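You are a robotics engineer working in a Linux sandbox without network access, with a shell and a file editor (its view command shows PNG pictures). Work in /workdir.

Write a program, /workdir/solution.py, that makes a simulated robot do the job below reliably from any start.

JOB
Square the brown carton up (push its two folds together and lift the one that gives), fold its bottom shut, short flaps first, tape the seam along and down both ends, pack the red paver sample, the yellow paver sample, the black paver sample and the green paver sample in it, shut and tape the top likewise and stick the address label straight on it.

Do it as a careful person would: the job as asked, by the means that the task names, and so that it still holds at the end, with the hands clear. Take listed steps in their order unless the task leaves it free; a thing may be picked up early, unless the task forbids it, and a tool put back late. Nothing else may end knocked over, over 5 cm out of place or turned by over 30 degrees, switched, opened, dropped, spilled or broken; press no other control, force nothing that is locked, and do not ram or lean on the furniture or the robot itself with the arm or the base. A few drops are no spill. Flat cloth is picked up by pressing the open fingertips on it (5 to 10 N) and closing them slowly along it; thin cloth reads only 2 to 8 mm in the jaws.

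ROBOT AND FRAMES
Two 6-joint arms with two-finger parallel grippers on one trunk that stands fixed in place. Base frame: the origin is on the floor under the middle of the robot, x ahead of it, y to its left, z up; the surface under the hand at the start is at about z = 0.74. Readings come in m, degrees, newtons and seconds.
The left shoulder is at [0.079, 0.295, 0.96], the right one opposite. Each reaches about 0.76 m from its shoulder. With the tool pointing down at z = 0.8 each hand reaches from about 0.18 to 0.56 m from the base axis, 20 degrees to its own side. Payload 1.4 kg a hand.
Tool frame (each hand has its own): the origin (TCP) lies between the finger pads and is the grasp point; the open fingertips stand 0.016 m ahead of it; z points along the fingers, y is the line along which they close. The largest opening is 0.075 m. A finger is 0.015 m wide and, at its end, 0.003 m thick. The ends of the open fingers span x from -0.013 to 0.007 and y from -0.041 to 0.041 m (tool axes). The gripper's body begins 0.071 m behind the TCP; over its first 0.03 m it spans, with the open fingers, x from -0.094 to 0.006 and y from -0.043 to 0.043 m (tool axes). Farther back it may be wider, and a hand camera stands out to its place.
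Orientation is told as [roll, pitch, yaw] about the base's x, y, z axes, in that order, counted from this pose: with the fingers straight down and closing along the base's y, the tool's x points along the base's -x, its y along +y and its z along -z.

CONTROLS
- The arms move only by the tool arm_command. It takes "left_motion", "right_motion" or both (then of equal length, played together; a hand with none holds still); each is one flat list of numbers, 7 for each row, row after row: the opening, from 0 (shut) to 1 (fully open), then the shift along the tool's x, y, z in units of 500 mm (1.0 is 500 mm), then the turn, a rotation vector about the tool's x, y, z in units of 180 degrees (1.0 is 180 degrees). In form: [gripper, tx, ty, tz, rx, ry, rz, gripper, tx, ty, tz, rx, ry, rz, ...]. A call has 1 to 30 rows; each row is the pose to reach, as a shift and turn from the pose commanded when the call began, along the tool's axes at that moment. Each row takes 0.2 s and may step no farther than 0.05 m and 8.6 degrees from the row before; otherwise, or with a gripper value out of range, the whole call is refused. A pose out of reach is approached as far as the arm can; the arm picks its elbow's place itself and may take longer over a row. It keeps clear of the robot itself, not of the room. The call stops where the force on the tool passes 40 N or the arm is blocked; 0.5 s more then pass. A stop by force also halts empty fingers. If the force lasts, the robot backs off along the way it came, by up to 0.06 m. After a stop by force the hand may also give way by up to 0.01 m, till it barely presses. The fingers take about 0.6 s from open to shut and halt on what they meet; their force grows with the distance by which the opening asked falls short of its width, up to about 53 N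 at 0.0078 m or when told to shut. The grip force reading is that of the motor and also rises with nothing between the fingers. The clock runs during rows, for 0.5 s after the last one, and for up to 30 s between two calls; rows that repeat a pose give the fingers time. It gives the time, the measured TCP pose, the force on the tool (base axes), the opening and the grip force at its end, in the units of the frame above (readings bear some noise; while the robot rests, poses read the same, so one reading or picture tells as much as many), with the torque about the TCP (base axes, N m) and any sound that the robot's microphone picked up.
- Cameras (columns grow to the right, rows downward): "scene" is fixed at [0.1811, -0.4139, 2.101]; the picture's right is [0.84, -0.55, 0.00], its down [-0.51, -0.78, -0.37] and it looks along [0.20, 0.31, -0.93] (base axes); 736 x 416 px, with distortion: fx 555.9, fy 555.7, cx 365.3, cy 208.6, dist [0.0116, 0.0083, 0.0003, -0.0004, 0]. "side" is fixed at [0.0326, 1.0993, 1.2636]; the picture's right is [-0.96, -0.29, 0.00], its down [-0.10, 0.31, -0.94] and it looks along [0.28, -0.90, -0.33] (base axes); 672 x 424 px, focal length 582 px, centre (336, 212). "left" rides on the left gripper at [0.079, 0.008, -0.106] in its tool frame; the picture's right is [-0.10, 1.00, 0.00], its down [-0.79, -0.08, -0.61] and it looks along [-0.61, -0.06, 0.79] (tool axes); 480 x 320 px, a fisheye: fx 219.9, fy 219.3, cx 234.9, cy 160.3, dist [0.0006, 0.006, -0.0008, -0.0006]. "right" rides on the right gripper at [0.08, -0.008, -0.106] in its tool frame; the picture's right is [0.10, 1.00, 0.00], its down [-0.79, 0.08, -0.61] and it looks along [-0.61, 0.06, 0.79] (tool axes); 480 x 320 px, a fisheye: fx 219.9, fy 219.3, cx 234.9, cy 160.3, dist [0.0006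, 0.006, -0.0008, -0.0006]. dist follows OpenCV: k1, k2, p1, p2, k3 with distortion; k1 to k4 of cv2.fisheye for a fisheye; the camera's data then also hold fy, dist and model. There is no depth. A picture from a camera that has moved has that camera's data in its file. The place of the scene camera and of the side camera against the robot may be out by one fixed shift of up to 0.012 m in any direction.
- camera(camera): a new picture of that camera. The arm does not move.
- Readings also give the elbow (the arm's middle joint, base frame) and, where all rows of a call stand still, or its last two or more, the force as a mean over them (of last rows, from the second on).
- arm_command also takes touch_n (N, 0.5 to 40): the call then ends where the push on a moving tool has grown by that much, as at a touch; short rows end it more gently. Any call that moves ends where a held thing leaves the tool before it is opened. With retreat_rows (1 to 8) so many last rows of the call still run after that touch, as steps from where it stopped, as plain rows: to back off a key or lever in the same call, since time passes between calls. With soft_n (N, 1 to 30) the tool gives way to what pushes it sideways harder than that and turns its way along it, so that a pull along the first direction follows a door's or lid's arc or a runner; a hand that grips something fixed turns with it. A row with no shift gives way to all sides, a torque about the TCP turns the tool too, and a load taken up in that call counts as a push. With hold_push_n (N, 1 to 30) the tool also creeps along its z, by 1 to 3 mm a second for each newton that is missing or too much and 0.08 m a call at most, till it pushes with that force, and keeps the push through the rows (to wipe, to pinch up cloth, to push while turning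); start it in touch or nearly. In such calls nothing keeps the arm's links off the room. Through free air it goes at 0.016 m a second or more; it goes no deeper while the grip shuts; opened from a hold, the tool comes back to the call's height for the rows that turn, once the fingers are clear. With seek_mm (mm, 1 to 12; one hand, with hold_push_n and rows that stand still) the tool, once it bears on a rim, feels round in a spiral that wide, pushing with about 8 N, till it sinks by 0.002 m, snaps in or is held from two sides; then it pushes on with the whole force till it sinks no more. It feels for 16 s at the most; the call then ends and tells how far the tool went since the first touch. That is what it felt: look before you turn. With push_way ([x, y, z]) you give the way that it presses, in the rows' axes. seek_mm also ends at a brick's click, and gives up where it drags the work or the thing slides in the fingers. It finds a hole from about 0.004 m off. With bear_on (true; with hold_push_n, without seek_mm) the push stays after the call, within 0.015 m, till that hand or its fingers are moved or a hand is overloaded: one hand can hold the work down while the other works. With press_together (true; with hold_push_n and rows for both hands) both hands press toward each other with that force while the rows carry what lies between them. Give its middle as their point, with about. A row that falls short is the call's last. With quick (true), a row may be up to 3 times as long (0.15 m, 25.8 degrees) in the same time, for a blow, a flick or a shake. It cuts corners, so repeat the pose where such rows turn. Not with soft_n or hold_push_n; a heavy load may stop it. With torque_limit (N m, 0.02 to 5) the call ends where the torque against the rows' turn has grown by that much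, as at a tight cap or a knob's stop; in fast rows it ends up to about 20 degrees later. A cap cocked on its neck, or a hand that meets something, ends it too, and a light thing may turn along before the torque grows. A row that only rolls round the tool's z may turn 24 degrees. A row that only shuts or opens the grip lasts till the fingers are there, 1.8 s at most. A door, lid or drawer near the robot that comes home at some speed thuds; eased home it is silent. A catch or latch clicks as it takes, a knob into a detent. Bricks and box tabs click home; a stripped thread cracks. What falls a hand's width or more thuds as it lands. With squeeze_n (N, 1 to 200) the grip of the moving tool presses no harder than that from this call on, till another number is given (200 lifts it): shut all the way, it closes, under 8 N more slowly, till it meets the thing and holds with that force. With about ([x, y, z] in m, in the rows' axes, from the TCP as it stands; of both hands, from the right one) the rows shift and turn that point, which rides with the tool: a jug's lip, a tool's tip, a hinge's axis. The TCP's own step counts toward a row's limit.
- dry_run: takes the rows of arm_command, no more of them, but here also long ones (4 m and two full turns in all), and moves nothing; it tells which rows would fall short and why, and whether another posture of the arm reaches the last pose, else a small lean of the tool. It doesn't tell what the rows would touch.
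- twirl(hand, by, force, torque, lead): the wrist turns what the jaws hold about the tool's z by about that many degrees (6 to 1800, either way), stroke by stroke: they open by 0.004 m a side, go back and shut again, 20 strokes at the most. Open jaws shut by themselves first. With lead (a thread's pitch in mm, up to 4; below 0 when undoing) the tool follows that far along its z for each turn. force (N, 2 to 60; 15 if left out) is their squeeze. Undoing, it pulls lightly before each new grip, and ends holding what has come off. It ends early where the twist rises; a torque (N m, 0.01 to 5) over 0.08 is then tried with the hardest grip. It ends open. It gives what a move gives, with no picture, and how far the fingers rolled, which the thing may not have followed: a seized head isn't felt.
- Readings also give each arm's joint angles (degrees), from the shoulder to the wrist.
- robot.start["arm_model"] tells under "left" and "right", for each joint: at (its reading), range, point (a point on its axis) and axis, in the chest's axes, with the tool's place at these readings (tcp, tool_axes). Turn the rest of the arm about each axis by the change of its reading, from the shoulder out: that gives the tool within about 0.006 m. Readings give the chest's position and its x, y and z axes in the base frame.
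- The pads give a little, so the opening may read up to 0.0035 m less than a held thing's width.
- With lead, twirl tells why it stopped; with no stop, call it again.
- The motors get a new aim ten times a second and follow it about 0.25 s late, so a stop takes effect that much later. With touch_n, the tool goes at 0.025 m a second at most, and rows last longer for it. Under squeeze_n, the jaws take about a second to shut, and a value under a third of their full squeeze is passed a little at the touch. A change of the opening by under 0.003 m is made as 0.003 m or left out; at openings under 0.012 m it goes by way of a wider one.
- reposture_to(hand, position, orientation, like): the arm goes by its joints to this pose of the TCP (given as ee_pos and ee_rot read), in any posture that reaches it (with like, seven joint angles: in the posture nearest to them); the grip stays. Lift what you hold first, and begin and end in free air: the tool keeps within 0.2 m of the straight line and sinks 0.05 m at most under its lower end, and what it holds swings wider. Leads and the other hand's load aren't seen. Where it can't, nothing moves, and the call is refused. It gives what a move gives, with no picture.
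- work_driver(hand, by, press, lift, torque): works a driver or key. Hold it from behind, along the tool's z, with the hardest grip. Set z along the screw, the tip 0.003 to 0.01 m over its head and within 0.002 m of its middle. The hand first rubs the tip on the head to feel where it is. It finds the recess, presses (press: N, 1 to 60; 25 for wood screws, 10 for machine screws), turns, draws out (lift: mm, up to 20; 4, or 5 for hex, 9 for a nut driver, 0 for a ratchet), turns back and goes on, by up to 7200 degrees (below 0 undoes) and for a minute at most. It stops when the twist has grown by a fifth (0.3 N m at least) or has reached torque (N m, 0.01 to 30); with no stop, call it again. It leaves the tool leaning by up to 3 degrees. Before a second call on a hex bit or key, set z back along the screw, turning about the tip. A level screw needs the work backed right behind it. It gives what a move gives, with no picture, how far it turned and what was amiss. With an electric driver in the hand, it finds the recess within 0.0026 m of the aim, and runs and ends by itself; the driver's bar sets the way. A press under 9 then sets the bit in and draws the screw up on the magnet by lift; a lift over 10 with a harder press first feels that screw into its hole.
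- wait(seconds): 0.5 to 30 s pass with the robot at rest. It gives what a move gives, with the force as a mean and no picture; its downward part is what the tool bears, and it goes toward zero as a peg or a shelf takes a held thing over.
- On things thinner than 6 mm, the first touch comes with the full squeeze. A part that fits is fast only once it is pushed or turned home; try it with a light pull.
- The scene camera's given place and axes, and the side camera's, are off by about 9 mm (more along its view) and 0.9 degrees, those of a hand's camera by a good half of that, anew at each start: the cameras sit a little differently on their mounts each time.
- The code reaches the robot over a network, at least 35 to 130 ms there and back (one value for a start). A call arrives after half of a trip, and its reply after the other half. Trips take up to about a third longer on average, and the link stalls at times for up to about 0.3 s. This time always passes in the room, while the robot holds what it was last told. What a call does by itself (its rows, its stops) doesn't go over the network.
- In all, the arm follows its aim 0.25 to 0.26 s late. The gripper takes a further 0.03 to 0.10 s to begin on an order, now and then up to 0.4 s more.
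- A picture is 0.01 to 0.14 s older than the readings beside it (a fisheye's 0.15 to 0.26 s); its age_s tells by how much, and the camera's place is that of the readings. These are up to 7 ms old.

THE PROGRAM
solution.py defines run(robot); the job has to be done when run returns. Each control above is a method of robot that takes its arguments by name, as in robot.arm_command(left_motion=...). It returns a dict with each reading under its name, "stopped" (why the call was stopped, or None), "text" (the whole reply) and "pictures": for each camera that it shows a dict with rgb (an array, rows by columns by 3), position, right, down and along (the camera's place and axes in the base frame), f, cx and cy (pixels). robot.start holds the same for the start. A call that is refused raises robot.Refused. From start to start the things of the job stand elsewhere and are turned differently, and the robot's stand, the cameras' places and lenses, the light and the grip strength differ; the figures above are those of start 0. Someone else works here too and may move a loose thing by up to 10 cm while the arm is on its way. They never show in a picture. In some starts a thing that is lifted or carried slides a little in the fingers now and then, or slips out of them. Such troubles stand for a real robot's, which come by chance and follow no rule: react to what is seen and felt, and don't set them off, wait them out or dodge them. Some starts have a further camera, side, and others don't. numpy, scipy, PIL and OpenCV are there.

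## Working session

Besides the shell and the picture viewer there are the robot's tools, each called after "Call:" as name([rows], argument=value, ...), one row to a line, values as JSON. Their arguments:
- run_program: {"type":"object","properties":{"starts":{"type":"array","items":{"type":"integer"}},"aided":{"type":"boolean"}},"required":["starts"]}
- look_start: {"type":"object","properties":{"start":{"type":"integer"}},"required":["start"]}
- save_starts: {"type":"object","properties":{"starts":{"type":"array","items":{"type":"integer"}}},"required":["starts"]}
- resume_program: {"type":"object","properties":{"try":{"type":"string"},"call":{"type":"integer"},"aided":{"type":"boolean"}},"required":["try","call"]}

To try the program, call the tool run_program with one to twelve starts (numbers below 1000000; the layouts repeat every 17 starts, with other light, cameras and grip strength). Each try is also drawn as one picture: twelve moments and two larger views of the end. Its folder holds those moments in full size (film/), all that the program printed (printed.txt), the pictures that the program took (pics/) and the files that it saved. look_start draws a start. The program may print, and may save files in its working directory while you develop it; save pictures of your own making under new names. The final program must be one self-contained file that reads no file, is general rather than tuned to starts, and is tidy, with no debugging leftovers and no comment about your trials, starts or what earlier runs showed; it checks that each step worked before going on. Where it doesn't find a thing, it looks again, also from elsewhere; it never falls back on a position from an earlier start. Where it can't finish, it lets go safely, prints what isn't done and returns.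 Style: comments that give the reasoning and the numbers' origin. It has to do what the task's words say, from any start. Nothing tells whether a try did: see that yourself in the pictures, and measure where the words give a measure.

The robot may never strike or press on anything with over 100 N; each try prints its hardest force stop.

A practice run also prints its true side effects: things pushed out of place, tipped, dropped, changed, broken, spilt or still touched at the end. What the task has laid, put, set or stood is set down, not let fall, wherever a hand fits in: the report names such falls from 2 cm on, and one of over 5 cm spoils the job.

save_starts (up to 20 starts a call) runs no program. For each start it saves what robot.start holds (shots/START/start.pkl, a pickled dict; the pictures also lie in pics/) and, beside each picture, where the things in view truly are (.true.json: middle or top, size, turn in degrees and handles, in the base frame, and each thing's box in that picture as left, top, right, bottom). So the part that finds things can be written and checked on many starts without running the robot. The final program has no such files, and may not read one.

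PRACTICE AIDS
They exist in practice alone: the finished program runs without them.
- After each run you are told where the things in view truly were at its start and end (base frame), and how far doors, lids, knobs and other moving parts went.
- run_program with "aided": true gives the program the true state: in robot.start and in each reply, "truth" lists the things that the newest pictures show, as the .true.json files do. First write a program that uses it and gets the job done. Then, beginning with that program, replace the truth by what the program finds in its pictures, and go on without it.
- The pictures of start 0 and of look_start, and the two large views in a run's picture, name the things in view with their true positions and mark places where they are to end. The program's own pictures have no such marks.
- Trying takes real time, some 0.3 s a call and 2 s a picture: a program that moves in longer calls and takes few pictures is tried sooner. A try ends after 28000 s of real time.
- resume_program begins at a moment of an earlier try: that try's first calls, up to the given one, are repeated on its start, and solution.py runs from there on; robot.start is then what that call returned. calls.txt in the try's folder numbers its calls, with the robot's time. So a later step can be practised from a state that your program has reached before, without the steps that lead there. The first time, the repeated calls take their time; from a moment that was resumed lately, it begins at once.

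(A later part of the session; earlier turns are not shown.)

```bash
cd /workdir/dev; sed -n 640,930p job.py
```

```text
            y = -0.05 + 0.009 * more      # the skewed flap shoves the tip toward the near flap's edge, where it may catch
            self.travel(R, F('right', 0, 0.058, y, push, off=0.04), F('right', 0, 0.058, y, push, off=0.022), v=0.06)
            rig.trim(R)
            rig.go(R, *[F('right', a, 0.057, y, push, f) for a, f in ((0, 0), (10, 2.5), (20, 5 + more), (35, 4.5 + more))], v=0.04)
            if R.miss < 0.02:
                rig.go(R, F('right', 55, 0.052, -0.04, push, 3.5 + more), F('right', 72, 0.052, -0.036, push, 3.5 + more), v=0.05)
            bent = R.miss < 0.02
            rig.go(R, F('right', 45, 0.055, -0.04, push), F('right', 20 * bent, 0.06, -0.04, push, off=0.018), v=0.1)
            if bent:
                break
        else:
            raise Failed('the right short flap does not bend')
        R.opening = 0.95
        rig.go(R, hold(20, 0.06, 0, 0.02), hold(30, 0.054, 0, 0.012), v=0.1)
        for more in (0, 1, 2):
            rig.go(R, hold(40, 0.05, 1), hold(60, 0.048, 3 + more), hold(80, 0.045, 4 + more), hold(), v=0.06)
            if R.at.p[2] - R.goal.p[2] < 0.008:
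                break
            rig.go(R, hold(60, 0.05, 0), v=0.06)
        else:
            raise Failed('the right short flap jams')
        R.opening = 0.62
        rig.go(R, hold(f=5.5))
        rig.grip(L, 0.3)
        rig.go(L, self.on_box(pinch('near', 0, H, 0.11)), v=0.12)

    def fold_left_flap(self):
        """Crease the left flap against the right hand's brace, in line with it lest the box turn; it springs half way back."""
        rig, (L, R), F = self.rig, self.rig.arms, self.at_flap
        push, held, L.opening = aim(-14, 54, 80), R.goal, 0
        rig.go(L, F('left', 0, 0.11, 0.02, push, off=0.035), v=0.12)
        for more in (0, 1, 2):
            self.see_box({**ALL_UP, 'right': 105})
            rig.go(L, F('left', 0, 0.057, 0.03, push, off=0.03), F('left', 0, 0.057, 0.03, push, off=0.018), v=0.1)
            rig.trim(L)
            for a, r, f in ((10, 0.057, 2.5), (22, 0.057, 5), (36, 0.056, 5), (55, 0.052, 4), (80, 0.046, 4.5), (107, 0.042, 6)):
                brace = (f + more) * max(np.cos(np.radians(a)), 0) * self.box.R[:, 0]
                rig.both((F('left', a, r, 0.03, push, f + more), pushing(held, -held.bears[0] - brace, TIP)), v=0.04)
                if L.miss > 0.02:
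                    break
            else:
                rig.go(L, *[F('left', a, 0.045, 0.03, push) for a in (80, 55)], F('left', 50, 0.045, 0.03, push).shifted(0, 0, 0.07), v=0.1)
                return
            rig.both((F('left', 0, 0.06, 0.03, push, off=0.035), held), v=0.08)
        raise Failed('the left short flap does not bend')

    def fold_short_flaps(self):
        self.fold_right_flap()
        self.fold_left_flap()

    def fold_long_flaps(self):
        rig, (L, R), H, P, hold = self.rig, self.rig.arms, self.H, self.on_box, self.over_right_wall
        L.opening = 0.45
        rig.go(L, P(fork(H, 0, 0.11)), v=0.12)
        self.see_box({**ALL_UP, 'right': 105, 'left': 55}, L)
        rig.go(L, P(fork(H, 0, 0.10)), P(fork(H, 0, 0.055)), v=0.08)
        rig.grip(L, 0.17)
        rig.go(L, P(fork(H, 0, 0.02), -2 * Z), P(fork(H, 0), -5 * Z), v=0.05)
        if L.miss > 0.02:
            raise Failed('the left short flap does not go down')
        rig.go(L, P(fork(H, 25), -6 * Z), P(fork(H, 48), -7 * Z), w=15)
        if L.miss > 0.025:
            raise Failed('the near flap jams')

        def near(angle, f=0, off=0.004):
            """A flat hand meets the flap with the tip's rough corner, so it can press nearly straight down and leave the light box in place."""
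            return P(on_flap('near', angle, H, 0.054, 0.045, aim(112, 40), off)[0], (0, (0.15 + (90 - angle) / 250) * f, -f))
        R.opening = 0.85
        rig.go(R, hold(85, 0.045, 0), hold(85, 0.045, 0).shifted(0, 0, 0.03), P(tip_at((0.085, 0.02, H + 0.1), aim(115, 45, 6))), v=0.12)
        R.opening = 0
        rig.both((P(fork(H, 52, 0.002), -8 * Z), near(45).shifted(0, 0, 0.06)), (P(fork(H, 64, 0.008), -9 * Z), near(50, off=0.025)), v=0.12, w=15)
        rig.trim(R)
        rig.both((P(fork(H, 64, 0.008), -9 * Z), near(55)), (P(fork(H, 62, 0.008), -6 * Z), near(56, 5)), (P(fork(H, 57, 0.01), -2 * Z), near(57, 7.5)), v=0.04)
        # The least rub would drag the box. So the jaws open and go out toward the flap's edge, where there is room under it, before they leave.
        L.opening = 0.4
        out = fork(H, 54, 0.045).along(0, -0.003, 0)
        rig.go(L, P(fork(H, 55, 0.02).along(0, -0.005, 0)), P(out), v=0.05)
        rig.go(L, P(out.along(0, 0, -0.06)), P(fork(H, 40, 0.05).along(0, 0, -0.08)), v=0.08)
        rig.go(R, near(68, 8.5), near(80, 10), near(92, 13), v=0.04)
        if R.miss > 0.018:
            raise Failed('the near flap does not go down')

        def far(angle, radius=0.05, f=0):
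            return P(pinch('far', angle, H, radius), -f * Z, 0 * Z)
        L.opening = 0.7
        rig.go(L, L.goal.shifted(0, 0, 0.04), far(0, 0.12), v=0.12)
        self.see_box({'far': -3}, L)
        rig.go(L, far(0, 0.11), far(0), v=0.12)
        rig.grip(L, 0)
        if L.width < 0.0015:
            raise Failed('the left hand missed the far flap')
        rig.go(L, *[far(a, f=3) for a in (10, 30, 50, 70)], w=18)
        if L.miss > 0.025:
            raise Failed('the far flap jams')
        rig.go(L, far(50), far(37))
        rig.grip(L, 0.3)
        rig.go(L, far(37, 0.11))
        L.opening = 0.6

        def astride(y, rise, sideways=0, f=0):
            return P(straddle(H, y, rise), vec(0, -sideways, -f))
        rig.go(L, astride(0.022, 0.085), astride(0.022, 0.055), v=0.1)
        rig.go(L, astride(0.018, 0.042, 1.5, 2), astride(0.004, 0.025, 2.5, 6), astride(0, 0.01, 1, 9), astride(0, 0, 0, 12), v=0.04)
        rig.move({R: R.line(R.goal.along(0, 0, -0.08), v=0.1), L: L.line(astride(0, 0, 0, 17))})
        if abs(L.at.p[2] - L.goal.p[2]) > 0.015:
            raise Failed('the long flaps do not lie flat')
        self.box_size(H + 0.006)
        self.holding_down = L

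    def shut(self):
        self.fold_short_flaps()
        self.fold_long_flaps()

    # ---- Taping ----

    def tape(self):
        rig, (L, R), H = self.rig, self.rig.arms, self.H
        grip = ROLLER.inv() @ self.take(R, 'gun', lambda: (GRIP_B, 0.7, 1))

        def gun(x, z, lean, fx=0.0, fz=0.0):
            return self.on_box(Pose((x, 0, H + z), rot(Y, -lean) @ GUN_UP) @ grip, (fx, 0, fz), grip.inv().p)

        def lay(*poses):
            rig.heard = ''
            rig.go(R, *poses, v=0.04)
            return 'rip' in rig.heard
        self.travel(R, gun(0.165, -0.034, 3))
        self.see_box({}, R)
        rig.go(R, gun(0.145, -0.034, 3), v=0.05)
        rig.trim(R)
        laid = [lay(gun(0.127, -0.034, 3), gun(0.124, -0.034, 3, -5.5), gun(0.124, -0.006, 3, -5.5, 1))]
        rig.go(R, gun(0.127, 0.002, 4, -1, 1), gun(0.128, 0.028, 8), v=0.05)      # well clear of the rim, at which the roller could jam
        rig.trim(R, tol=0.005)
        laid += [lay(gun(0.102, 0.026, 15), gun(0.102, 0.013, 15), gun(0.102, 0.013, 15, 0, -7), gun(0.02, 0.013, 15, -0.5, -7))]
        rig.go(L, Pose(L.goal.p, L.goal.R), L.goal.along(0, 0, -0.05), v=0.08)
        self.holding_down = None
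        steady = tip_at((-0.09, 0.063, H + 0.005), aim(-45, 22, -85))
        if H == BOTTOM:     # the empty box would slide from the roller at the last wall
            L.opening = 0
            self.travel(L, self.on_box(steady.shifted(0, 0, 0.03)), self.on_box(steady), self.on_box(steady, -12 * Z), v=0.05)
        else:
            self.park(L)
        laid += [lay(gun(0, 0.013, 20, -0.5, -6.5), gun(-0.1, 0.013, 36, -0.5, -6.5))]
        rig.go(R, gun(-0.106, 0.016, 37, 0, -1), gun(-0.134, 0.016, 40), gun(-0.134, -0.016, 45), v=0.04)
        laid += [lay(gun(-0.124, -0.016, 45, 2), gun(-0.122, -0.016, 45, 6), gun(-0.122, -0.04, 46, 6, -0.3))]
        rig.heard = ''
        rig.go(R, gun(-0.135, -0.04, 46), v=0.05)
        if H == BOTTOM:
            rig.go(L, self.on_box(steady), self.on_box(steady.shifted(0, 0.05, 0.03)), v=0.1)
            self.park(L)
        rig.go(R, gun(-0.22, -0.03, 40), v=0.05)
        cut = 'snap' in rig.heard
        rig.go(R, gun(-0.22, 0.05, 36), v=0.1)
        self.put(R, self.gun_spot)
        self.taped = laid, cut

    # ---- Turning over ----

    def swing_over(self):
        """Between two fingertips below and beside its centre of mass (0.11 m up), the box swings over by its own weight."""
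        rig, (L, R) = self.rig, self.rig.arms

        def tips(B, y, z, out=0.0, f=0.0):      # a tip touches with its corner, 0.008 m nearer than its middle
            return [pushing(B @ tip_at((s * (0.116 + out), y + 0.008, z), R3), B.R @ vec(-s * f, 0, 0), TIP) for s, R3 in ((-1, aim(12, 50, -95)), (1, aim(135, 40, 50)))]
        L.opening = R.opening = 0
        B, end, y, z = self.box, self.spot, -0.017, 0.087
        for arm, T in zip(rig.arms, tips(B, y, z, 0.03)):
            self.travel(arm, T)
        rig.both(tips(B, y, z, 0.015))
        rig.trim(L, R)
        rig.both(tips(B, y, z, 0.002), tips(B, y, z, 0, 8), v=0.04)
        rig.both(tips(B, y, 0.158, 0, 8), v=0.04)
        rig.call('wait', seconds=1.5)
        # It hangs some 35 degrees short of upright, so it is rolled flat over the edge that lands first.
        rig.both(tips(end, -0.06, 0.155, 0, 8), v=0.06, w=15)
        rig.both(*[tips(end, y, z, 0, 8) for y, z in ((-0.06, 0.116), (-0.03, 0.112), (0, 0.096), (0.017, 0.078))], v=0.04)
        rig.both(tips(end, 0.017, 0.08), tips(end, 0.017, 0.082, 0.03), v=0.05)
        self.box = end
        self.box_size(TOP + FLAP)
        self.park(R)

    def turn_over(self):
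        rig, L = self.rig, self.rig.left
        self.see_box({}, L)
        for _ in range(3):
            self.swing_over()
            self.travel(L, in_box(self.box, 1, 0, 0.23, 0, 52))
            self.see_box({}, L)
            # Either way up the box has the same outline, so a fingertip feels whether it is open.
            rig.go(L, in_box(self.box, 1, 0, 0.16, 0, 52), v=0.08)
            upright = L.miss < 0.012
            rig.go(L, in_box(self.box, 1, 0, 0.23, 0, 52))
            if upright:
                self.H = TOP
                return
        raise Failed('the carton does not turn over')

    # ---- Packing ----

    def pack(self, name):
        rig, L = self.rig, self.rig.left
        layer, side = divmod(PAVERS.index(name), 2)
        side, dips = 1 - 2 * side, (52, 60, 68)
        self.find(name)
        for _ in range(3):
            if self.paver_grip(L, name, dips)[2] < 0.15:
                self.move_paver(name, placed(self.box, outline((-LONG, LONG), (-WIDE, WIDE)) + (0, 0, 0, 0.04)))
        grip = self.take(L, name, lambda: self.paver_grip(L, name, dips))
        held_dip = np.degrees(np.arcsin(-grip.R[2, 2]))
        dip = min(held_dip, 56)
        low = 0.036 + 0.035 * layer + 0.035 * np.sin(np.radians(held_dip - dip))

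        def at(y, z, tilt=0, dip=dip):
            return in_box(self.box, side, y, z, tilt, dip)
        self.travel(L, at(0, 0.225, 0, 46))
        self.see_box(ALL_UP)
        rig.go(L, at(0, 0.215, 0, 46), v=0.08)
        rig.trim(L)
        rig.go(L, at(0, 0.17, 0, 50), at(0.005, 0.135, 3), at(0.036, low + 0.04, 16), v=0.08)
        rig.trim(L)
        rig.go(L, at(0.036, low, 16), v=0.05)
        self.release(L, 0.7)
        del self.at[name]
        rig.go(L, at(0.03, low + 0.04, 16), at(0.005, 0.135, 3), at(0, 0.17, 0, 50), at(0, 0.225, 0, 46), v=0.1)

    # ---- The label ----

    def label(self):
        rig, (L, R), P = self.rig, self.rig.arms, self.on_box
        H = TOP + 0.002
        self.park(R)
        self.see_box({})
        L.opening = 0.4
        self.find('label')
        for _ in range(4):
            def at(x, up=0.0):
                return self.at['label'] @ tip_at((x, 0, 0.075 + up), aim(0, dip, roll))

            def easy(style):
                poses = [self.at['label'] @ tip_at((x, 0, z), aim(0, *style)) for x, z in ((-0.075, 0.085), (-0.038, 0.075))]
                return ease(L, poses, self.blocks('label'), 12, 0.012) - style[0] / 100 + style[1] / 1000
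            dip, roll = best([(d, r) for d in (28, 36, 44, 52) for r in (90, -90)], easy)[0]
            self.travel(L, at(-0.08, 0.015))
            if self.find('label', L):
                break
        rig.go(L, at(-0.07, 0.003), v=0.05)
        rig.trim(L)
        rig.go(L, at(-0.038), v=0.05)
        rig.trim(L)
        rig.grip(L, 0, rows=5)
        rig.go(L, at(-0.038, 0.015), at(-0.05, 0.04), v=0.03)
        rig.go(L, at(-0.10, 0.10), v=0.06)
        L.carried = np.array([(0, 0, z, 0.04) for z in (0.04, 0.08)])

        def hanging(h):
            """The hand h over the top, so placed that the label's free end stays on its mark."""
            return P(tip_at((0.058 - np.sqrt(0.097 ** 2 - min(h, 0.064) ** 2), 0.032, H + h), aim(0, 28, roll)))

        def dab(x, up=0.0, f=0.0):
            return P(tip_at((x, 0.028, H + 0.002 + up), aim(130, 55, 15)), -f * Z)
        self.travel(L, hanging(0.11))
        R.opening = 0
        self.travel(R, dab(0.11, 0.08))
        rig.go(L, hanging(0.075), v=0.06)
        rig.trim(L)
        rig.go(L, *[hanging(h) for h in (0.064, 0.055, 0.045, 0.03, 0.018, 0.006)], v=0.03)
        L.carried = np.zeros((0, 4))
        for x in (0.045, 0.015, -0.015, -0.045):
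            rig.go(R, dab(x, 0.02), dab(x), dab(x, f=7), v=0.06)
            if x == 0.015:
                rig.grip(L, 0.12)
                rig.go(L, hanging(0.009).shifted(self.box.R @ vec(-0.035, 0, 0)), v=0.02)
                rig.go(L, L.goal.along(0, 0, -0.07).shifted(0, 0, 0.03))
            rig.go(R, dab(x), dab(x, 0.02), v=0.06)
        rig.go(R, dab(0.0, 0.08))

    def tidy(self):
        L, R = self.rig.arms
        self.park(L)
        self.carrying(self.move_gun, self.gun_home)
        self.park(R)

    def steps(self):
        return [('look the table over', self.survey), ('make room', self.make_room), ('square the carton up', self.square_up),
                ('stand it bottom up', self.stand_up), ('fold the bottom shut', self.shut), ('tape the bottom', self.tape),
                ('turn the carton upright', self.turn_over), *[('pack the %s paver' % name, lambda name=name: self.carrying(self.pack, name)) for name in PAVERS],
                ('fold the top shut', self.shut), ('tape the top', self.tape), ('stick the label on', self.label), ('put the tape gun back', self.tidy)]
```

```bash
cd /workdir/dev; cat core.py
```

```text
import re
from reg import *

PARK = vec(-75, 5, 90, 70, 90, 0)
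SURVEY = {'left': [[-45, 12, 124, 49, 53, 52], [1, 39, 83, 58, 50, 63], [9, -11, 144, 18, 77, 111], [38, 5, 118, 35, 115, 50], [27, 22, 91, 52, 109, 26], [19, 42, 51, 81, 119, 41], [26, 12, 130, -9, 110, -83], [13, 34, 70, 73, 65, -105], [4, 44, 67, 78, 55, -88]],
          'right': [[-47, 17, 116, 41, 49, 42], [0, 7, 128, 36, 51, 86], [36, 19, 78, 82, 117, 49], [24, 25, 73, 62, 104, 33], [12, 33, 63, 71, 59, -37], [41, 0, 136, 21, 124, -109], [20, 0, 141, -2, 95, -107], [0, 35, 70, 71, 60, -112], [-20, 34, 81, 80, 75, -102]]}
FLEX = vec(0, 0.05, 0.05, 0.27, 0.1, 0.1)
PLAY = vec(0.16, 0.07, 0.07, 0.07, 0.07, 0.07)
DRAG = vec(0.35, 0.7, 0.8, 1.4, 1.2, 1.3)
STIFF = vec(80, 80, 80, 10, 10, 10)
TIP = vec(-0.003, 0, 0.014)
MARKS = np.array([[3.5, -40.1, 15.1], [3.5, 40.1, 15.1], [3.3, -62.3, -70.8], [4.0, 63.4, -63.2]]) / 1000


class Failed(Exception):
    pass


class Upset(Failed):
    pass


def weight_torque(kin, q, masses):
    T, P, A = kin.frames(q)
    tau = np.zeros(6)
    for j, m, c in masses(T, P):
        d = c - P[:j + 1]
        tau[:j + 1] += 9.81 * m * (A[:j + 1, 1] * d[:, 0] - A[:j + 1, 0] * d[:, 1])
    return tau


def link_masses(T, P):
    return ((1, 1.2, (P[1] + P[2]) / 2), (2, 0.9, (P[2] + P[3]) / 2), (3, 0.45, (P[3] + P[4]) / 2),
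            (4, 0.4, P[4]), (5, 0.7, T @ vec(-0.044, 0, -0.09)))


def pushing(T, force, point):
    T = Pose(T.p, T.R)
    T.bears = (-np.asarray(force, float), point)
    return T


def steps(a, b, v=0.2, w=35, least=1):
    d, ang = a.gap(b)
    fa, fb = getattr(a, 'bears', None), getattr(b, 'bears', None)
    point = (fb or fa or (0, 0 * Z))[1]
    fa, fb = (f[0] if f else 0 * Z for f in (fa, fb))
    n = max(int(max(d / (v * 0.2), ang / (w * 0.2), np.linalg.norm(fb - fa) / 3)) + 1, least)
    return [pushing(a.toward(b, t), -fa - t * (fb - fa), point) for t in np.arange(1, n + 1) / n]


def through(start, poses, v=0.2, w=35):
    out = []
    for T in poses:
        out += steps(out[-1] if out else start, T, v, w)
    return out


class Arm:
    def __init__(self, side, reading):
        self.side, self.kin = side, Kinematics(side)
        self.offset, self.base, self.mount = np.zeros(6), Pose(), None
        self.opening = 1.0
        self.load, self.carried = (0.0, 0 * Z), np.zeros((0, 4))
        self.bias, self.lead = np.zeros(6), np.zeros(6)
        self.read(reading)
        self.cmd, self.first, self.unsure = self.motor, self.q, True
        self.goal = self.at

    def read(self, r):
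        s = self.side
        if s + '_ee_pos' in r:
            self.motor = Pose(r[s + '_ee_pos'], rpy_to_R(r[s + '_ee_rot']))
            q = self.kin.inverse(self.motor)
            rough = np.array(r[s + '_joint angles'])[[0, 1, 3, 4, 5, 6]]
            self.q = rough if q is None or np.abs(q - rough).max() > 0.3 else (q + rough) / 2
            self.force, self.torque = np.array(r[s + '_ft_force']), np.array(r[s + '_ft_torque'])
            self.width, self.squeeze = r[s + '_grip_width'], r[s + '_grasp_force']

    def load_torque(self, q, push=None):
        T, P, A = self.kin.frames(q)
        tau = np.zeros(6)
        for force, point in ((-9.81 * self.load[0] * Z, self.load[1]), push or (0 * Z, 0 * Z)):
            tau += (np.cross(T @ point - P, force) * A).sum(1)
        return tau

    def bend(self, q):
        return self.offset + FLEX * (weight_torque(self.kin, q, link_masses) + self.load_torque(q))

    def pose_of(self, q):
        return self.base @ self.kin.forward(q + self.bend(q))

    @property
    def at(self):
        return self.pose_of(self.q)

    @property
    def miss(self):
        return self.at.gap(self.goal)[0]

    def joints_for(self, T):
        q = self.kin.inverse(self.base.inv() @ T)
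        return None if q is None else q - self.bend(q)

    def margin(self, T):
        q = self.kin.inverse(self.base.inv() @ T)
        if q is None:
            return -99.0
        q = q - self.offset
        return min((q - self.kin.LOW).min(), (self.kin.HIGH - q).min(), q[2] - 22)

    def climb(self, T):
        """How far the soft joints lift the fingertip (m) for each newton that acts on it along x, y and z."""
        tool, P, A = self.kin.frames(self.kin.inverse(self.base.inv() @ T))
        J = np.cross(A, tool @ TIP - P)
        return (J[:, 2] / STIFF) @ J

    def line(self, *poses, v=0.2, w=35):
        return through(self.goal, poses, v, w)

    def swing(self, T, v=0.2, w=35, start=None):
        q0, q1 = self.joints_for(start or self.goal), self.joints_for(T)
        if q1 is None:
            raise Failed('the %s hand cannot reach %s' % (self.side, T))
        P = [self.pose_of(q0 + (q1 - q0) * t) for t in np.linspace(0, 1, 9)]
        d, ang = np.max([a.gap(b) for a, b in zip(P, P[1:])], 0) * 8
        n = int(max(d / (v * 0.2), ang / (w * 0.2))) + 1
        return [self.pose_of(q0 + (q1 - q0) * (i + 1) / n) for i in range(n)]

    def motor_rows(self, path, rest):
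        """Poses to command so that the hand truly follows the path."""
        last = self.joints_for(self.goal)
        rows = []
        for T in path + [path[-1]] * rest:
            q = self.joints_for(T)
            if q is None:
                raise Failed('the %s hand cannot reach %s' % (self.side, T))
            if last is not None:
                self.lead = np.clip(self.lead + 3 * (q - last), -DRAG, DRAG)
            if rest and len(rows) == len(path) + rest - 1:
                self.lead = np.zeros(6)
            last = q
            q = q + self.lead + self.bias - np.degrees(self.load_torque(q, getattr(T, 'bears', None)) / STIFF)
            q = np.clip(q, np.maximum(self.kin.LOW + 0.3, [-999, -999, 17, -999, -999, -999]), self.kin.HIGH - 0.3)
            rows.append(self.kin.forward(q))
        return rows


class Rig:
    def __init__(self, robot):
        self.robot = robot
        self.left, self.right = Arm('left', robot.start), Arm('right', robot.start)
        self.arms = (self.left, self.right)
        self.scene_pose = None
        self.heard = ''

    def other(self, arm):
        return self.left if arm is self.right else self.right

    def call(self, name, **kw):
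        r = getattr(self.robot, name)(**kw)
        self.heard += str(r.get('heard') or '')
        for a in self.arms:
            a.read(r)
        return r

    def send(self, rows, **kw):
        """Play motor poses, 30 rows a call; the reason if the robot stopped them."""
        while True:
            fine = {a: [a.cmd] for a in rows}
            for row in zip(*rows.values()):
                d, ang = np.max([p[-1].gap(T) for p, T in zip(fine.values(), row)], 0)
                k = int(max(d / 0.048, ang / 8.3)) + 1
                for p, T in zip(fine.values(), row):
                    p += [p[-1].toward(T, j / k) for j in range(1, k + 1)]
            total = len(p) - 1
            size = -(-total // -(-total // 30))
            motion = {}
            for a, p in fine.items():
                D = [a.cmd.inv() @ T for T in p[1:size + 1]]
                motion[a.side + '_motion'] = [float(x) for T in D for x in (a.opening, *(T.p / 0.5), *(rotvec(T.R) / np.pi))]
            reply = self.call('arm_command', **motion, **kw)
            stop, short = reply['stopped'], re.search(r'(left|right) hand out of reach.*?row (\d+).*?short by ([\d.]+) m', reply['text'])
            if short and not stop:      # such a row is the call's last, and its command ends somewhere on its way
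                row = int(short.group(2))
                for a, p in fine.items():
                    left_over = float(short.group(3)) / (p[row].gap(p[row - 1])[0] + 1e-6) * (a.side == short.group(1))
                    a.cmd, a.goal, a.lead, a.unsure = p[row].toward(p[row - 1], min(left_over, 1)), a.at, np.zeros(6), True
                return short.group(0)
            if not stop:
                for a, p in fine.items():
                    a.cmd = p[size]
                if size == total:
                    return None
                rows = {a: p[size + 1:] for a, p in fine.items()}
                continue
            # Any stop sets the commands of both hands to where the hands are.
            row = re.search(r'row (\d+)', stop)
            row = min(int(row.group(1)), size) if row else size
            idle = {a: a.cmd for a in self.arms if a not in rows}
            for a in self.arms:
                a.cmd = a.motor
            if 'left the tool' in stop and not any(a.load[0] for a in rows):     # a flap leaves the fingers often
                rows = {a: p[row:] for a, p in fine.items()}
                rows.update({a: [T] * (total + 1 - row) for a, T in idle.items()})
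                continue
            for a, p in fine.items():
                if "row's line" in stop:
                    line = [S.toward(T, t) for S, T in zip(p, p[1:row + 1]) for t in np.linspace(0, 1, 11)]
                    a.cmd, a.unsure = min(line, key=lambda T: np.linalg.norm(T.p - a.motor.p)), True
                a.goal, a.lead = a.at, np.zeros(6)
            for a, T in idle.items():
                if "row's line" in stop and T.gap(a.cmd)[0] > 0.008:
                    self.send({a: [T] * 2})
                else:
                    a.goal = a.at
            return stop

    def move(self, paths, rest=2, **kw):
        n = max(len(p) for p in paths.values())
        stop = self.send({a: a.motor_rows(list(p) + [p[-1]] * (n - len(p)), rest) for a, p in paths.items()}, **kw)
        if not stop:
            for a, p in paths.items():
                a.goal = p[-1]
        for a in paths:
            if a.load[0] and (a.width < 0.012 or 'left the tool' in (stop or '')):
                raise Upset('the %s hand lost its load' % a.side)
        return stop

    def go(self, arm, *poses, v=0.2, w=35, **kw):
        return self.move({arm: arm.line(*poses, v=v, w=w)}, **kw)

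    def both(self, *pairs, v=0.2, w=35, **kw):
        """Both hands pass their poses, given as (left, right), at the same moments."""
        paths = {a: [a.goal] for a in self.arms}
        for pair in pairs:
            n = max(len(steps(p[-1], T, v, w)) for p, T in zip(paths.values(), pair))
            for p, T in zip(paths.values(), pair):
                p += steps(p[-1], T, v, w, n)
        return self.move({a: p[1:] for a, p in paths.items()}, **kw)

    def jump(self, arm, T, **kw):
        return self.move({arm: arm.swing(T)}, **kw)

    def grip(self, arm, opening, rows=3, **kw):
        arm.opening = opening
        return self.move({arm: [arm.goal] * rows}, rest=0, **kw)

    def trim(self, *arms, tol=0.0015, tries=2):
        """Take out what friction and load left between the goal and the hand (free air only)."""
        for _ in range(tries):
            off = [a for a in arms if a.miss > tol or a.at.gap(a.goal)[1] > 1.0]
            if not off:
                return
            for a in off:
                e = a.joints_for(a.goal) - a.q
                a.lead = np.clip(4 * e, -DRAG, DRAG)
                a.bias += e - np.clip(e, -DRAG, DRAG)
            self.move({a: [a.goal] * 2 for a in off})

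    def resync(self, arm):
        """Commands are relative; where the last one is not known exactly, an absolute one (in free air) makes it known."""
        if not arm.unsure:
            return
        q = arm.joints_for(arm.goal) - np.degrees(arm.load_torque(arm.q) / STIFF)
        T = arm.kin.forward(q)
        try:
            self.call('reposture_to', hand=arm.side, position=T.p.tolist(), orientation=[float(x) for x in R_to_rpy(T.R)], like=np.insert(q, 2, 0).tolist())
        except self.robot.Refused:
            return
        arm.cmd, arm.bias, arm.lead, arm.unsure = T, np.zeros(6), np.zeros(6), False

    def look(self, camera):
        p = Picture(self.call('camera', camera=camera)['pictures'][camera])
        for a in self.arms:
            if a.side == camera:
                p.q, p.lag = a.q, np.tanh((a.q - a.kin.inverse(a.cmd)) / 0.3)
                if a.mount is None:
                    a.mount = a.motor.inv() @ p.pose
                p.pose = a.pose_of(a.q + PLAY * p.lag) @ a.mount
        if camera == 'scene' and self.scene_pose:
            p.pose = self.scene_pose
        return p

    def park(self, *arms):
        self.move({a: a.swing(a.pose_of(PARK)) for a in arms or self.arms})


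def finger_marks(pictures):
    """Pixels of the two fingertips and the fingers' two outer corners; the hand stays put in its own pictures."""
    g = np.percentile(np.array([p.rgb.max(-1) for p in pictures], np.float32), 85, axis=0)
    g = cv2.resize(g.astype(np.float32), None, fx=4, fy=4, interpolation=cv2.INTER_CUBIC)
    dark, light = np.median(g[1080:1200, 760:1160]), np.median(g[200:400, 500:1400])
    n, lab = cv2.connectedComponents((g < 0.55 * dark + 0.45 * light).astype(np.uint8))
    hand = lab == np.bincount(lab[1080:1200, 760:1160].ravel(), minlength=n)[1:].argmax() + 1
    v, u = np.nonzero(hand[:1100])
    marks = []
    for side, dv, du in ((-1, 1, 0), (1, 1, 0), (-1, 0, 1), (1, 0, 1)):
        half = (u - 940) * side > 0
        s = (-dv * v + du * side * u)[half]
        top = s > s.max() - 4
        marks.append((u[half][top].mean(), v[half][top].mean()))
    return (np.array(marks) + 0.5) / 4 - 0.5


def level_hit(T, rays, z=TABLE):
    d = rays @ T.R.T
    return (T.p + d * ((z - T.p[2]) / d[:, 2])[:, None])[:, :2]


def calibrate(rig, scene, shots):
    """Fit the scene camera's pose and each arm's joint zeros, base and camera mount to the pictures."""
    grid = Grid()
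    ref = texture(scene, grid)[0]
    given = scene.pose
    mounts = {a: a.mount for a in rig.arms}
    marks = {a: shots[a][0].local_rays(finger_marks(shots[a])) for a in rig.arms}
    spread = np.r_[[0.009] * 3, [0.012] * 3, np.tile(np.r_[0.008, 0.015, 0.015, [0.04] * 3, [0.006] * 3, [0.008] * 3, 0.012, 0.012, 0.006, 0.004, 0.006], 2)]

    def apply(z):
        x = z * spread
        for a, y in zip(rig.arms, (x[6:23], x[23:])):
            a.offset, a.mount = np.degrees(y[:6]), nudged(mounts[a], y[6:12])
            a.base = Pose().turned(X, np.degrees(y[15]), a.kin.base).turned(Y, np.degrees(y[16]) - 0.5, a.kin.base).shifted(y[12:15])
            # The hand's axes are read degrees off, its place only millimetres: so the likeliest base undoes the joints' shift.
            a.base = a.base.shifted(a.kin.forward(a.first).p - a.kin.forward(a.first + a.offset).p)
        return nudged(given, x[:6])

    def camera_pose(a, p):
        return a.pose_of(p.q + PLAY * p.lag) @ a.mount

    def misses(z):
        S = apply(z)
        return [level_hit(camera_pose(a, p), rays) - level_hit(S, seen) for a, p, rays, seen in pairs]

    def residual(z):
        out = [m.ravel() / 0.006 for m in misses(z)]
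        for a in rig.arms:
            d = a.mount.inv() @ (MARKS if a is rig.right else MARKS[[1, 0, 3, 2]] * [1, -1, 1])
            out.append((d / np.linalg.norm(d, axis=1)[:, None] - marks[a]).ravel() / 0.002)
        return np.concatenate(out + [z])

    z = np.zeros(len(spread))
    for final in (False, True):
        scene.pose = apply(z)
        ref = texture(scene, grid)[0]
        pairs = []
        for a in rig.arms:
            for p in shots[a]:
                found = locate(p, ref, grid, camera_pose(a, p), final)
                if found and len(found[1]) >= 20:
                    pick = np.random.default_rng(0).permutation(len(found[1]))[:60]
                    pairs.append((a, p, p.local_rays(found[1][pick]), scene.local_rays(scene.project(found[2][pick]))))
        for _ in range(3):
            z = least_squares(residual, z, max_nfev=4, loss='soft_l1', f_scale=2.0).x
            rms = np.array([np.sqrt((m ** 2).mean()) for m in misses(z)])
            if rms.max() < 0.003:
                break
            pairs.pop(rms.argmax())
    rig.scene_pose = scene.pose = apply(z)
    for a in rig.arms:
        a.goal = a.pose_of(a.kin.inverse(a.cmd))
        for p in shots[a]:
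            p.pose = camera_pose(a, p)
    return min(sum(p[0] is a for p in pairs) for a in rig.arms)
```

```bash
cd /workdir/dev; cat plan.py flaps.py shape.py harness.py
```

```text
from shape import *

PLATFORM = (Pose((0.02, 0, 0.70)), vec(0.15, 0.6, 0.20))


def body_balls(arm, Q):
    """Centres (postures x balls x 3) and radii of the hand, its load and the two long links."""
    p, R, P, _ = arm.kin.chain(np.atleast_2d(Q) + arm.offset)
    hand = np.r_[hand_balls(arm.opening * 0.075), arm.carried]
    t = np.linspace(0.15, 1, 6)[:, None]
    links = [P[:, [i]] + t * (P[:, [i + 1]] - P[:, [i]]) for i in (1, 2)]
    centres = np.concatenate([p[:, None] + hand[:, :3] @ R.transpose(0, 2, 1), *links], 1)
    return arm.base @ centres, np.r_[hand[:, 3], [0.042] * 12]


def apart(arm, Q, other, P):
    """Room between the arms in postures Q and P (one, or as many), beyond what the robot's own guard insists on."""
    (C, r), (D, s) = body_balls(arm, Q), body_balls(other, P)
    r, s = (np.r_[x[:-12] + 0.01, [0.072] * 12] for x in (r, s))
    d2 = (C * C).sum(-1)[..., None] + (D * D).sum(-1)[:, None] - 2 * C @ D.transpose(0, 2, 1)
    return (np.sqrt(np.maximum(d2, 0)) - s - r[:, None]).min((1, 2))


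def clearance(arm, Q, blocks, other=None, floor=True):
    C, r = body_balls(arm, Q)
    gap = C[..., 2] - TABLE + (0 if floor else 0.05 * (r < 0.01) + 0.01)
    for T, half in blocks:
        d = np.abs((C - T.p) @ T.R) - half
        gap = np.minimum(gap, np.linalg.norm(np.maximum(d, 0), axis=-1) + np.minimum(d.max(-1), 0))
    gap = (gap - r).min(-1)
    return np.minimum(gap, apart(arm, Q, other, other.q)) if other else gap


def ease(arm, poses, blocks, margin=20.0, room=0.025):
    """1 where the arm has its margin to the joint limits and room to the blocks at all poses; below 0 where it can't be there."""
    Q = [arm.kin.inverse(arm.base.inv() @ T) for T in poses]
    if any(q is None for q in Q):
        return -9.0
    Q = np.array(Q) - arm.offset
    joints = arm.kin.room(Q).min() / margin
    return min(joints, 1.0, clearance(arm, Q, blocks + [PLATFORM], floor=False).min() / room) if joints > 0 else joints


def route(arm, T, blocks, other=None, room=0.028):
    """Joint-space corners of a way to T that keeps `room` from everything, less only near its two ends."""
    q0, q1 = arm.joints_for(arm.goal), arm.joints_for(T)
    if q1 is None:
        raise Failed('the %s hand cannot reach its place' % arm.side)
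    ends = np.minimum(0.7 * clearance(arm, [q0, q1], blocks, other), clearance(arm, [q0, q1], blocks, other)) - 0.002
    reach = vec(0.4, 0.45, 0.35, 0.25, 0.2, 0.1) * np.pi / 180      # metres that a degree moves the hand
    far = lambda a, b: np.linalg.norm((a - b) * reach, axis=-1)

    def free(a, b):
        Q = np.linspace(a, b, int(far(a, b) / 0.012) + 2)
        need = np.minimum(room, np.minimum(ends[0] + 0.15 * far(Q, q0), ends[1] + 0.15 * far(Q, q1)))
        return (clearance(arm, Q, blocks, other) >= need).all()

    if free(q0, q1):
        return [q1]
    # Corners to try: the two ends lifted or drawn back, the straight way with the shoulder raised, and random postures round it.
    backed = [arm.joints_for(E.along(0, 0, -back).shifted(0, 0, up)) for E in (arm.goal, T) for back in (0, 0.06) for up in (0.06, 0.12, 0.2)]
    backed = [q for q in backed if q is not None] + [q - lift * np.eye(6)[1] for q in np.linspace(q0, q1, 7) for lift in (10, 20, 32)]
    rng, n = np.random.default_rng(0), 900
    V = q0 + np.clip(rng.uniform(-0.3, 1.3, (n, 1)), 0, 1) * (q1 - q0) + rng.normal(0, 1, (n, 6)) * rng.choice([6, 12, 25], (n, 1))
    V = np.concatenate([np.reshape(backed, (-1, 6)), V])
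    keep = (arm.kin.room(V) > 4) & (clearance(arm, V, blocks, other) > room)
    rank = (far(V, q0) + far(V, q1)) * (np.arange(len(V)) >= len(backed))
    V = V[keep][np.argsort(rank[keep])][:150]
    outs, ins = [v for v in V if free(q0, v)], [v for v in V if free(v, q1)]
    pairs = sorted(((a, b) for a in outs for b in ins), key=lambda p: far(q0, p[0]) + far(*p) + far(p[1], q1))
    for a, b in pairs[:150] + pairs[150::9]:
        if free(a, b):
            return [a, b, q1] if far(a, b) else [a, q1]
    if room > 0.012:
        return route(arm, T, blocks, other, room / 2)
    raise Failed('the %s hand finds no free way' % arm.side)


def way(rig, arm, T, blocks):
    path = []
    for q in route(arm, T, blocks + [PLATFORM], rig.other(arm)):
        path += arm.swing(arm.pose_of(q), start=path[-1] if path else None)
    return path[:-1] + [T]


def travel(rig, arm, T, blocks, *then, v=0.1):
    path = way(rig, arm, T, blocks)
    if not arm.unsure:
        return rig.move({arm: path + through(T, then, v)})
    stop = rig.move({arm: path})
    rig.resync(arm)
    return stop or (rig.go(arm, *then, v=v) if then else None)
from plan import *

LONG, WIDE, FLAP = 0.112, 0.0766, 0.075     # half length and half width to the walls' middles; a flap's depth
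SIDES = {'right': 0, 'far': 90, 'left': 180, 'near': -90}


def hinge(side, angle, H):
    """Frame on a flap's hinge, z up the flap; at angle 0 (standing) it has the box's axes."""
    turn = Pose(R=rot(Z, SIDES[side]))
    return turn @ Pose((LONG if side in ('left', 'right') else WIDE, 0, H), rot(Y, -angle)) @ turn.inv()


def on_flap(side, angle, H, radius, across, R, off=0.004):
    """Hand with its tip on the outer face of a flap, and the direction in which it pushes."""
    F, out = hinge(side, angle, H), rot(Z, SIDES[side]) @ X
    return tip_at(F @ (off * out + across * np.abs(np.cross(Z, out)) + radius * Z), R), -F.R @ out


def pinch(side, angle, H, radius=0.05):
    return hinge(side, angle, H) @ Pose((-0.06, 0, radius), aim(0, 50))


def fork(H, tilt, rise=0.0):
    return Pose((0, -0.072, H - 0.007), rot(X, -tilt)) @ tip_at((-0.074, -0.006, rise), aim(0, 38))


def straddle(H, y=0.0, rise=0.0):
    return tip_at((-0.07, y, H + 0.008 + rise), aim(0, 45))
from core import *


def hand_balls(width):
    """The hand as balls (x, y, z, radius) in its tool frame."""
    h = width / 2
    finger = [(-0.003, 0.002, 0.012, 0.004), (-0.004, 0.003, -0.005, 0.006), (-0.002, 0.007, -0.03, 0.007), (-0.025, 0.007, -0.03, 0.007),
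              (-0.004, 0.013, -0.06, 0.011), (-0.04, 0.012, -0.055, 0.011), (-0.08, 0.013, -0.07, 0.011)]
    balls = [(x, s * (h + y), z, r) for x, y, z, r in finger for s in (-1, 1)]
    balls += [(x, y, -0.086, 0.015) for x in (-0.009, -0.044, -0.079) for y in (-0.03, 0, 0.03)]
    balls += [(-0.044, 0, -0.125, 0.033), (-0.044, 0, -0.166, 0.042), (0.083, 0, -0.112, 0.02), (0.05, 0, -0.115, 0.01), (0.02, 0, -0.115, 0.012)]
    return np.array(balls)


def placed(T, balls):
    return np.c_[T @ balls[:, :3], balls[:, 3]]


def arm_balls(kin, T, width):
    q = kin.inverse(T)
    if q is None:
        return placed(T, hand_balls(width))
    P = kin.frames(q)[1]
    links = [(*(a + t * (b - a)), 0.042) for a, b in ((P[1], P[2]), (P[2], P[3])) for t in np.linspace(0.15, 1, 6)]
    return np.r_[placed(T, hand_balls(width)), links]


GUN_BALLS = np.array([(0, 0, z, 0.013) for z in (-0.014, 0.014)] + [(-0.105 + 0.03 * np.cos(a), 0.06 + 0.03 * np.sin(a), 0, 0.03) for a in np.arange(8) * np.pi / 4]
                     + [(x, 0.033, 0, 0.018) for x in np.linspace(-0.28, -0.17, 5)] + [(-0.04, 0.018, z, 0.018) for z in (-0.012, 0.012)])


def between(a, b):
    return (np.linalg.norm(a[:, None, :3] - b[:, :3], axis=-1) - a[:, None, 3] - b[:, 3]).min()


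def from_block(balls, T, half):
    d = np.abs(T.inv() @ balls[:, :3]) - half
    return np.linalg.norm(np.maximum(d, 0), axis=1) + np.minimum(d.max(1), 0) - balls[:, 3]


def aim(azimuth, dip, roll=0.0):
    """Tool axes with the fingers pointing toward azimuth, dip degrees below the level; at roll 0 they close level and the camera is below."""
    return rot(Z, azimuth) @ rot(Y, dip - 90) @ DOWN @ rot(Z, roll)


def tip_at(p, R):
    return Pose(np.asarray(p) - R @ TIP, R)
"""Practice harness: logs, extra pictures, checkpoints."""
import sys, glob, os
os.environ.setdefault('OMP_NUM_THREADS', '1')
sys.path.insert(0, '/workdir/dev')
import job, core, see
from job import *
from dbg import *
from xh import body
cv2.setNumThreads(1)
HELP = ('look', 'travel', 'park', 'release', 'lay', 'look', 'views', 'carrying', '<lambda>', '<listcomp>')
def where():
    f = sys._getframe(1)
    while f and (not f.f_code.co_filename.endswith('job.py') or f.f_code.co_name in HELP): f = f.f_back
    return f'{f.f_code.co_name}:{f.f_lineno}' if f else '?'
def xyz(T): return '(%.3f %.3f %.0f)' % (*T.p[:2], yaw_of(T))
def true_pose(name, near):
    T = S['truth'] or []
    key = dict(label='address label', carton='brown carton', gun='red tape gun').get(name, 'paver sample')
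    c = [t for t in T if t['name'] == key]
    if not c: return None
    t = min(c, key=lambda t: np.linalg.norm(np.array(t['centre'][:2]) - near.p[:2]))
    P = on_table(*t['centre'][:2], t['yaw'] + 90 * (name not in ('gun', 'carton')))
    return (P.along(0.1415, -0.051, 0) if name == 'gun' else P), t.get('tilt'), t['centre'][2]
J = dict(snaps={}, job=None)
_move, _spot, _box, _fit = Rig.move, Job.spot_in, Job.see_box, job.fit
def move(rig, paths, *a, **kw):
    j, w = J['job'], where(); heard = len(rig.heard)
    try: stop = _move(rig, paths, *a, **kw)
    except Failed as e: say(w, 'EXC', e); raise
    B = j.box or Pose()
    txt = [f"{a.side[0]} e{(B.R.T @ (a.at.p - a.goal.p) * 1000).round().astype(int)} F{(B.R.T @ a.force).round().astype(int)} w{a.width * 1000:.1f}" for a in rig.arms if a in paths or np.abs(getattr(a.goal, 'bears', (0 * Z,))[0]).max() > 0]
    if not w.startswith('survey'): say(w, *txt, 'STOP ' + stop[:90] if stop else '', rig.heard[heard:][:60])
    for key, cams in J['snaps'].items():
        if w.startswith(key): look(j, w.replace(':', ''), *cams)
    return stop
def look(j, tag, *cams):
    cams = [c for c in cams or ('side',) if c != 'side' or 'side' in J['cams']] or ['scene']
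    snap(j.rig, tag, *cams)
    b = body()
    say('  snap', tag, b and xyz(b)[:-1] + ' z%.0f)' % (1000 * thing('brown carton left wall')['centre'][2]), angles())
def spot_in(j, pictures, name):
    ok = _spot(j, pictures, name)
    t = name in j.at and true_pose(name, j.at[name])
    say('  SEE', name, ok, name in j.at and xyz(j.at[name]), t and ('err', ((j.at[name].p - t[0].p)[:2] * 1000).round().astype(int), round(wrap(yaw_of(j.at[name]) - yaw_of(t[0]), 180)), 'tilt', t[1]), 'share %.2f' % J['share'])
    return ok
def fit_(pictures, kind, shape, guess, extra=(), **kw):
    r = _fit(pictures, kind, shape, guess, extra, **kw); J['share'] = r[2]
    if extra:
        b = body(); c = thing('brown carton')
        say('  FIT', where(), 'guess', xyz(guess), 'got', xyz(r[0]), np.round(r[1]), 'share %.2f' % r[2], 'true', b and xyz(b), c and (c['centre'], c['yaw'], c['tilt']), 'wall', wall()[0], angles())
    return r
Rig.move, Job.spot_in, job.fit = move, spot_in, fit_
def plan_of(j):
    out = []
    for name, step in j.steps():
        out += [(name + ' short', j.fold_short_flaps), (name + ' long', j.fold_long_flaps)] if step == j.shut else [(name, step)]
    return out
def make(last=99, snaps={}, hook=None, ends=('scene', 'side')):
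    @guarded
    def run(robot):
        J['snaps'], first = snaps, 0
        if robot.start.get('time_s', 0) > 0:
            key = np.r_[robot.start['time_s'], robot.start['left_ee_pos'], robot.start['right_ee_pos']]
            found = min(glob.glob('/workdir/runs/*/ck_*.key'), key=lambda f: np.abs(np.loadtxt(f) - key).max())
            run_, name = found.split('/')[-2], found.split('/')[-1][3:-4]
            j = restore(run_, name, robot); first = int(name); J['cams'] = j.cams; say('resumed', found, np.abs(np.loadtxt(found) - key).max())
        else:
            j = S['obj'] = Job(robot); j.cams = J['cams'] = list(robot.start['pictures'])
        J['job'] = j
        for a in j.rig.arms: a.unsure = getattr(a, 'unsure', False)
        for k, v in vars(Job(robot)).items(): vars(j).setdefault(k, v)
        if hook: hook(j)
        for i, (name, step) in list(enumerate(plan_of(j)))[first:last + 1]:
            say('=== STEP', i, name)
            try: step()
            except Exception as e:
                print('FAILED', i, name, [f'{f.name}:{f.lineno}' for f in traceback.extract_tb(e.__traceback__) if f.filename.endswith('job.py')], repr(e)[:120])
                say(traceback.format_exc()[-500:]); look(j, 'fail', 'scene', 'side', 'left', 'right'); checkpoint('crash', j)
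                return
            if i: look(j, 'end%02d' % i, *ends)
            r = j.rig.call('wait', seconds=0.5)
            checkpoint('%02d' % (i + 1), j); np.savetxt('ck_%02d.key' % (i + 1), np.r_[r['time_s'], r['left_ee_pos'], r['right_ee_pos']])
        print('done to', i)
    return run
```

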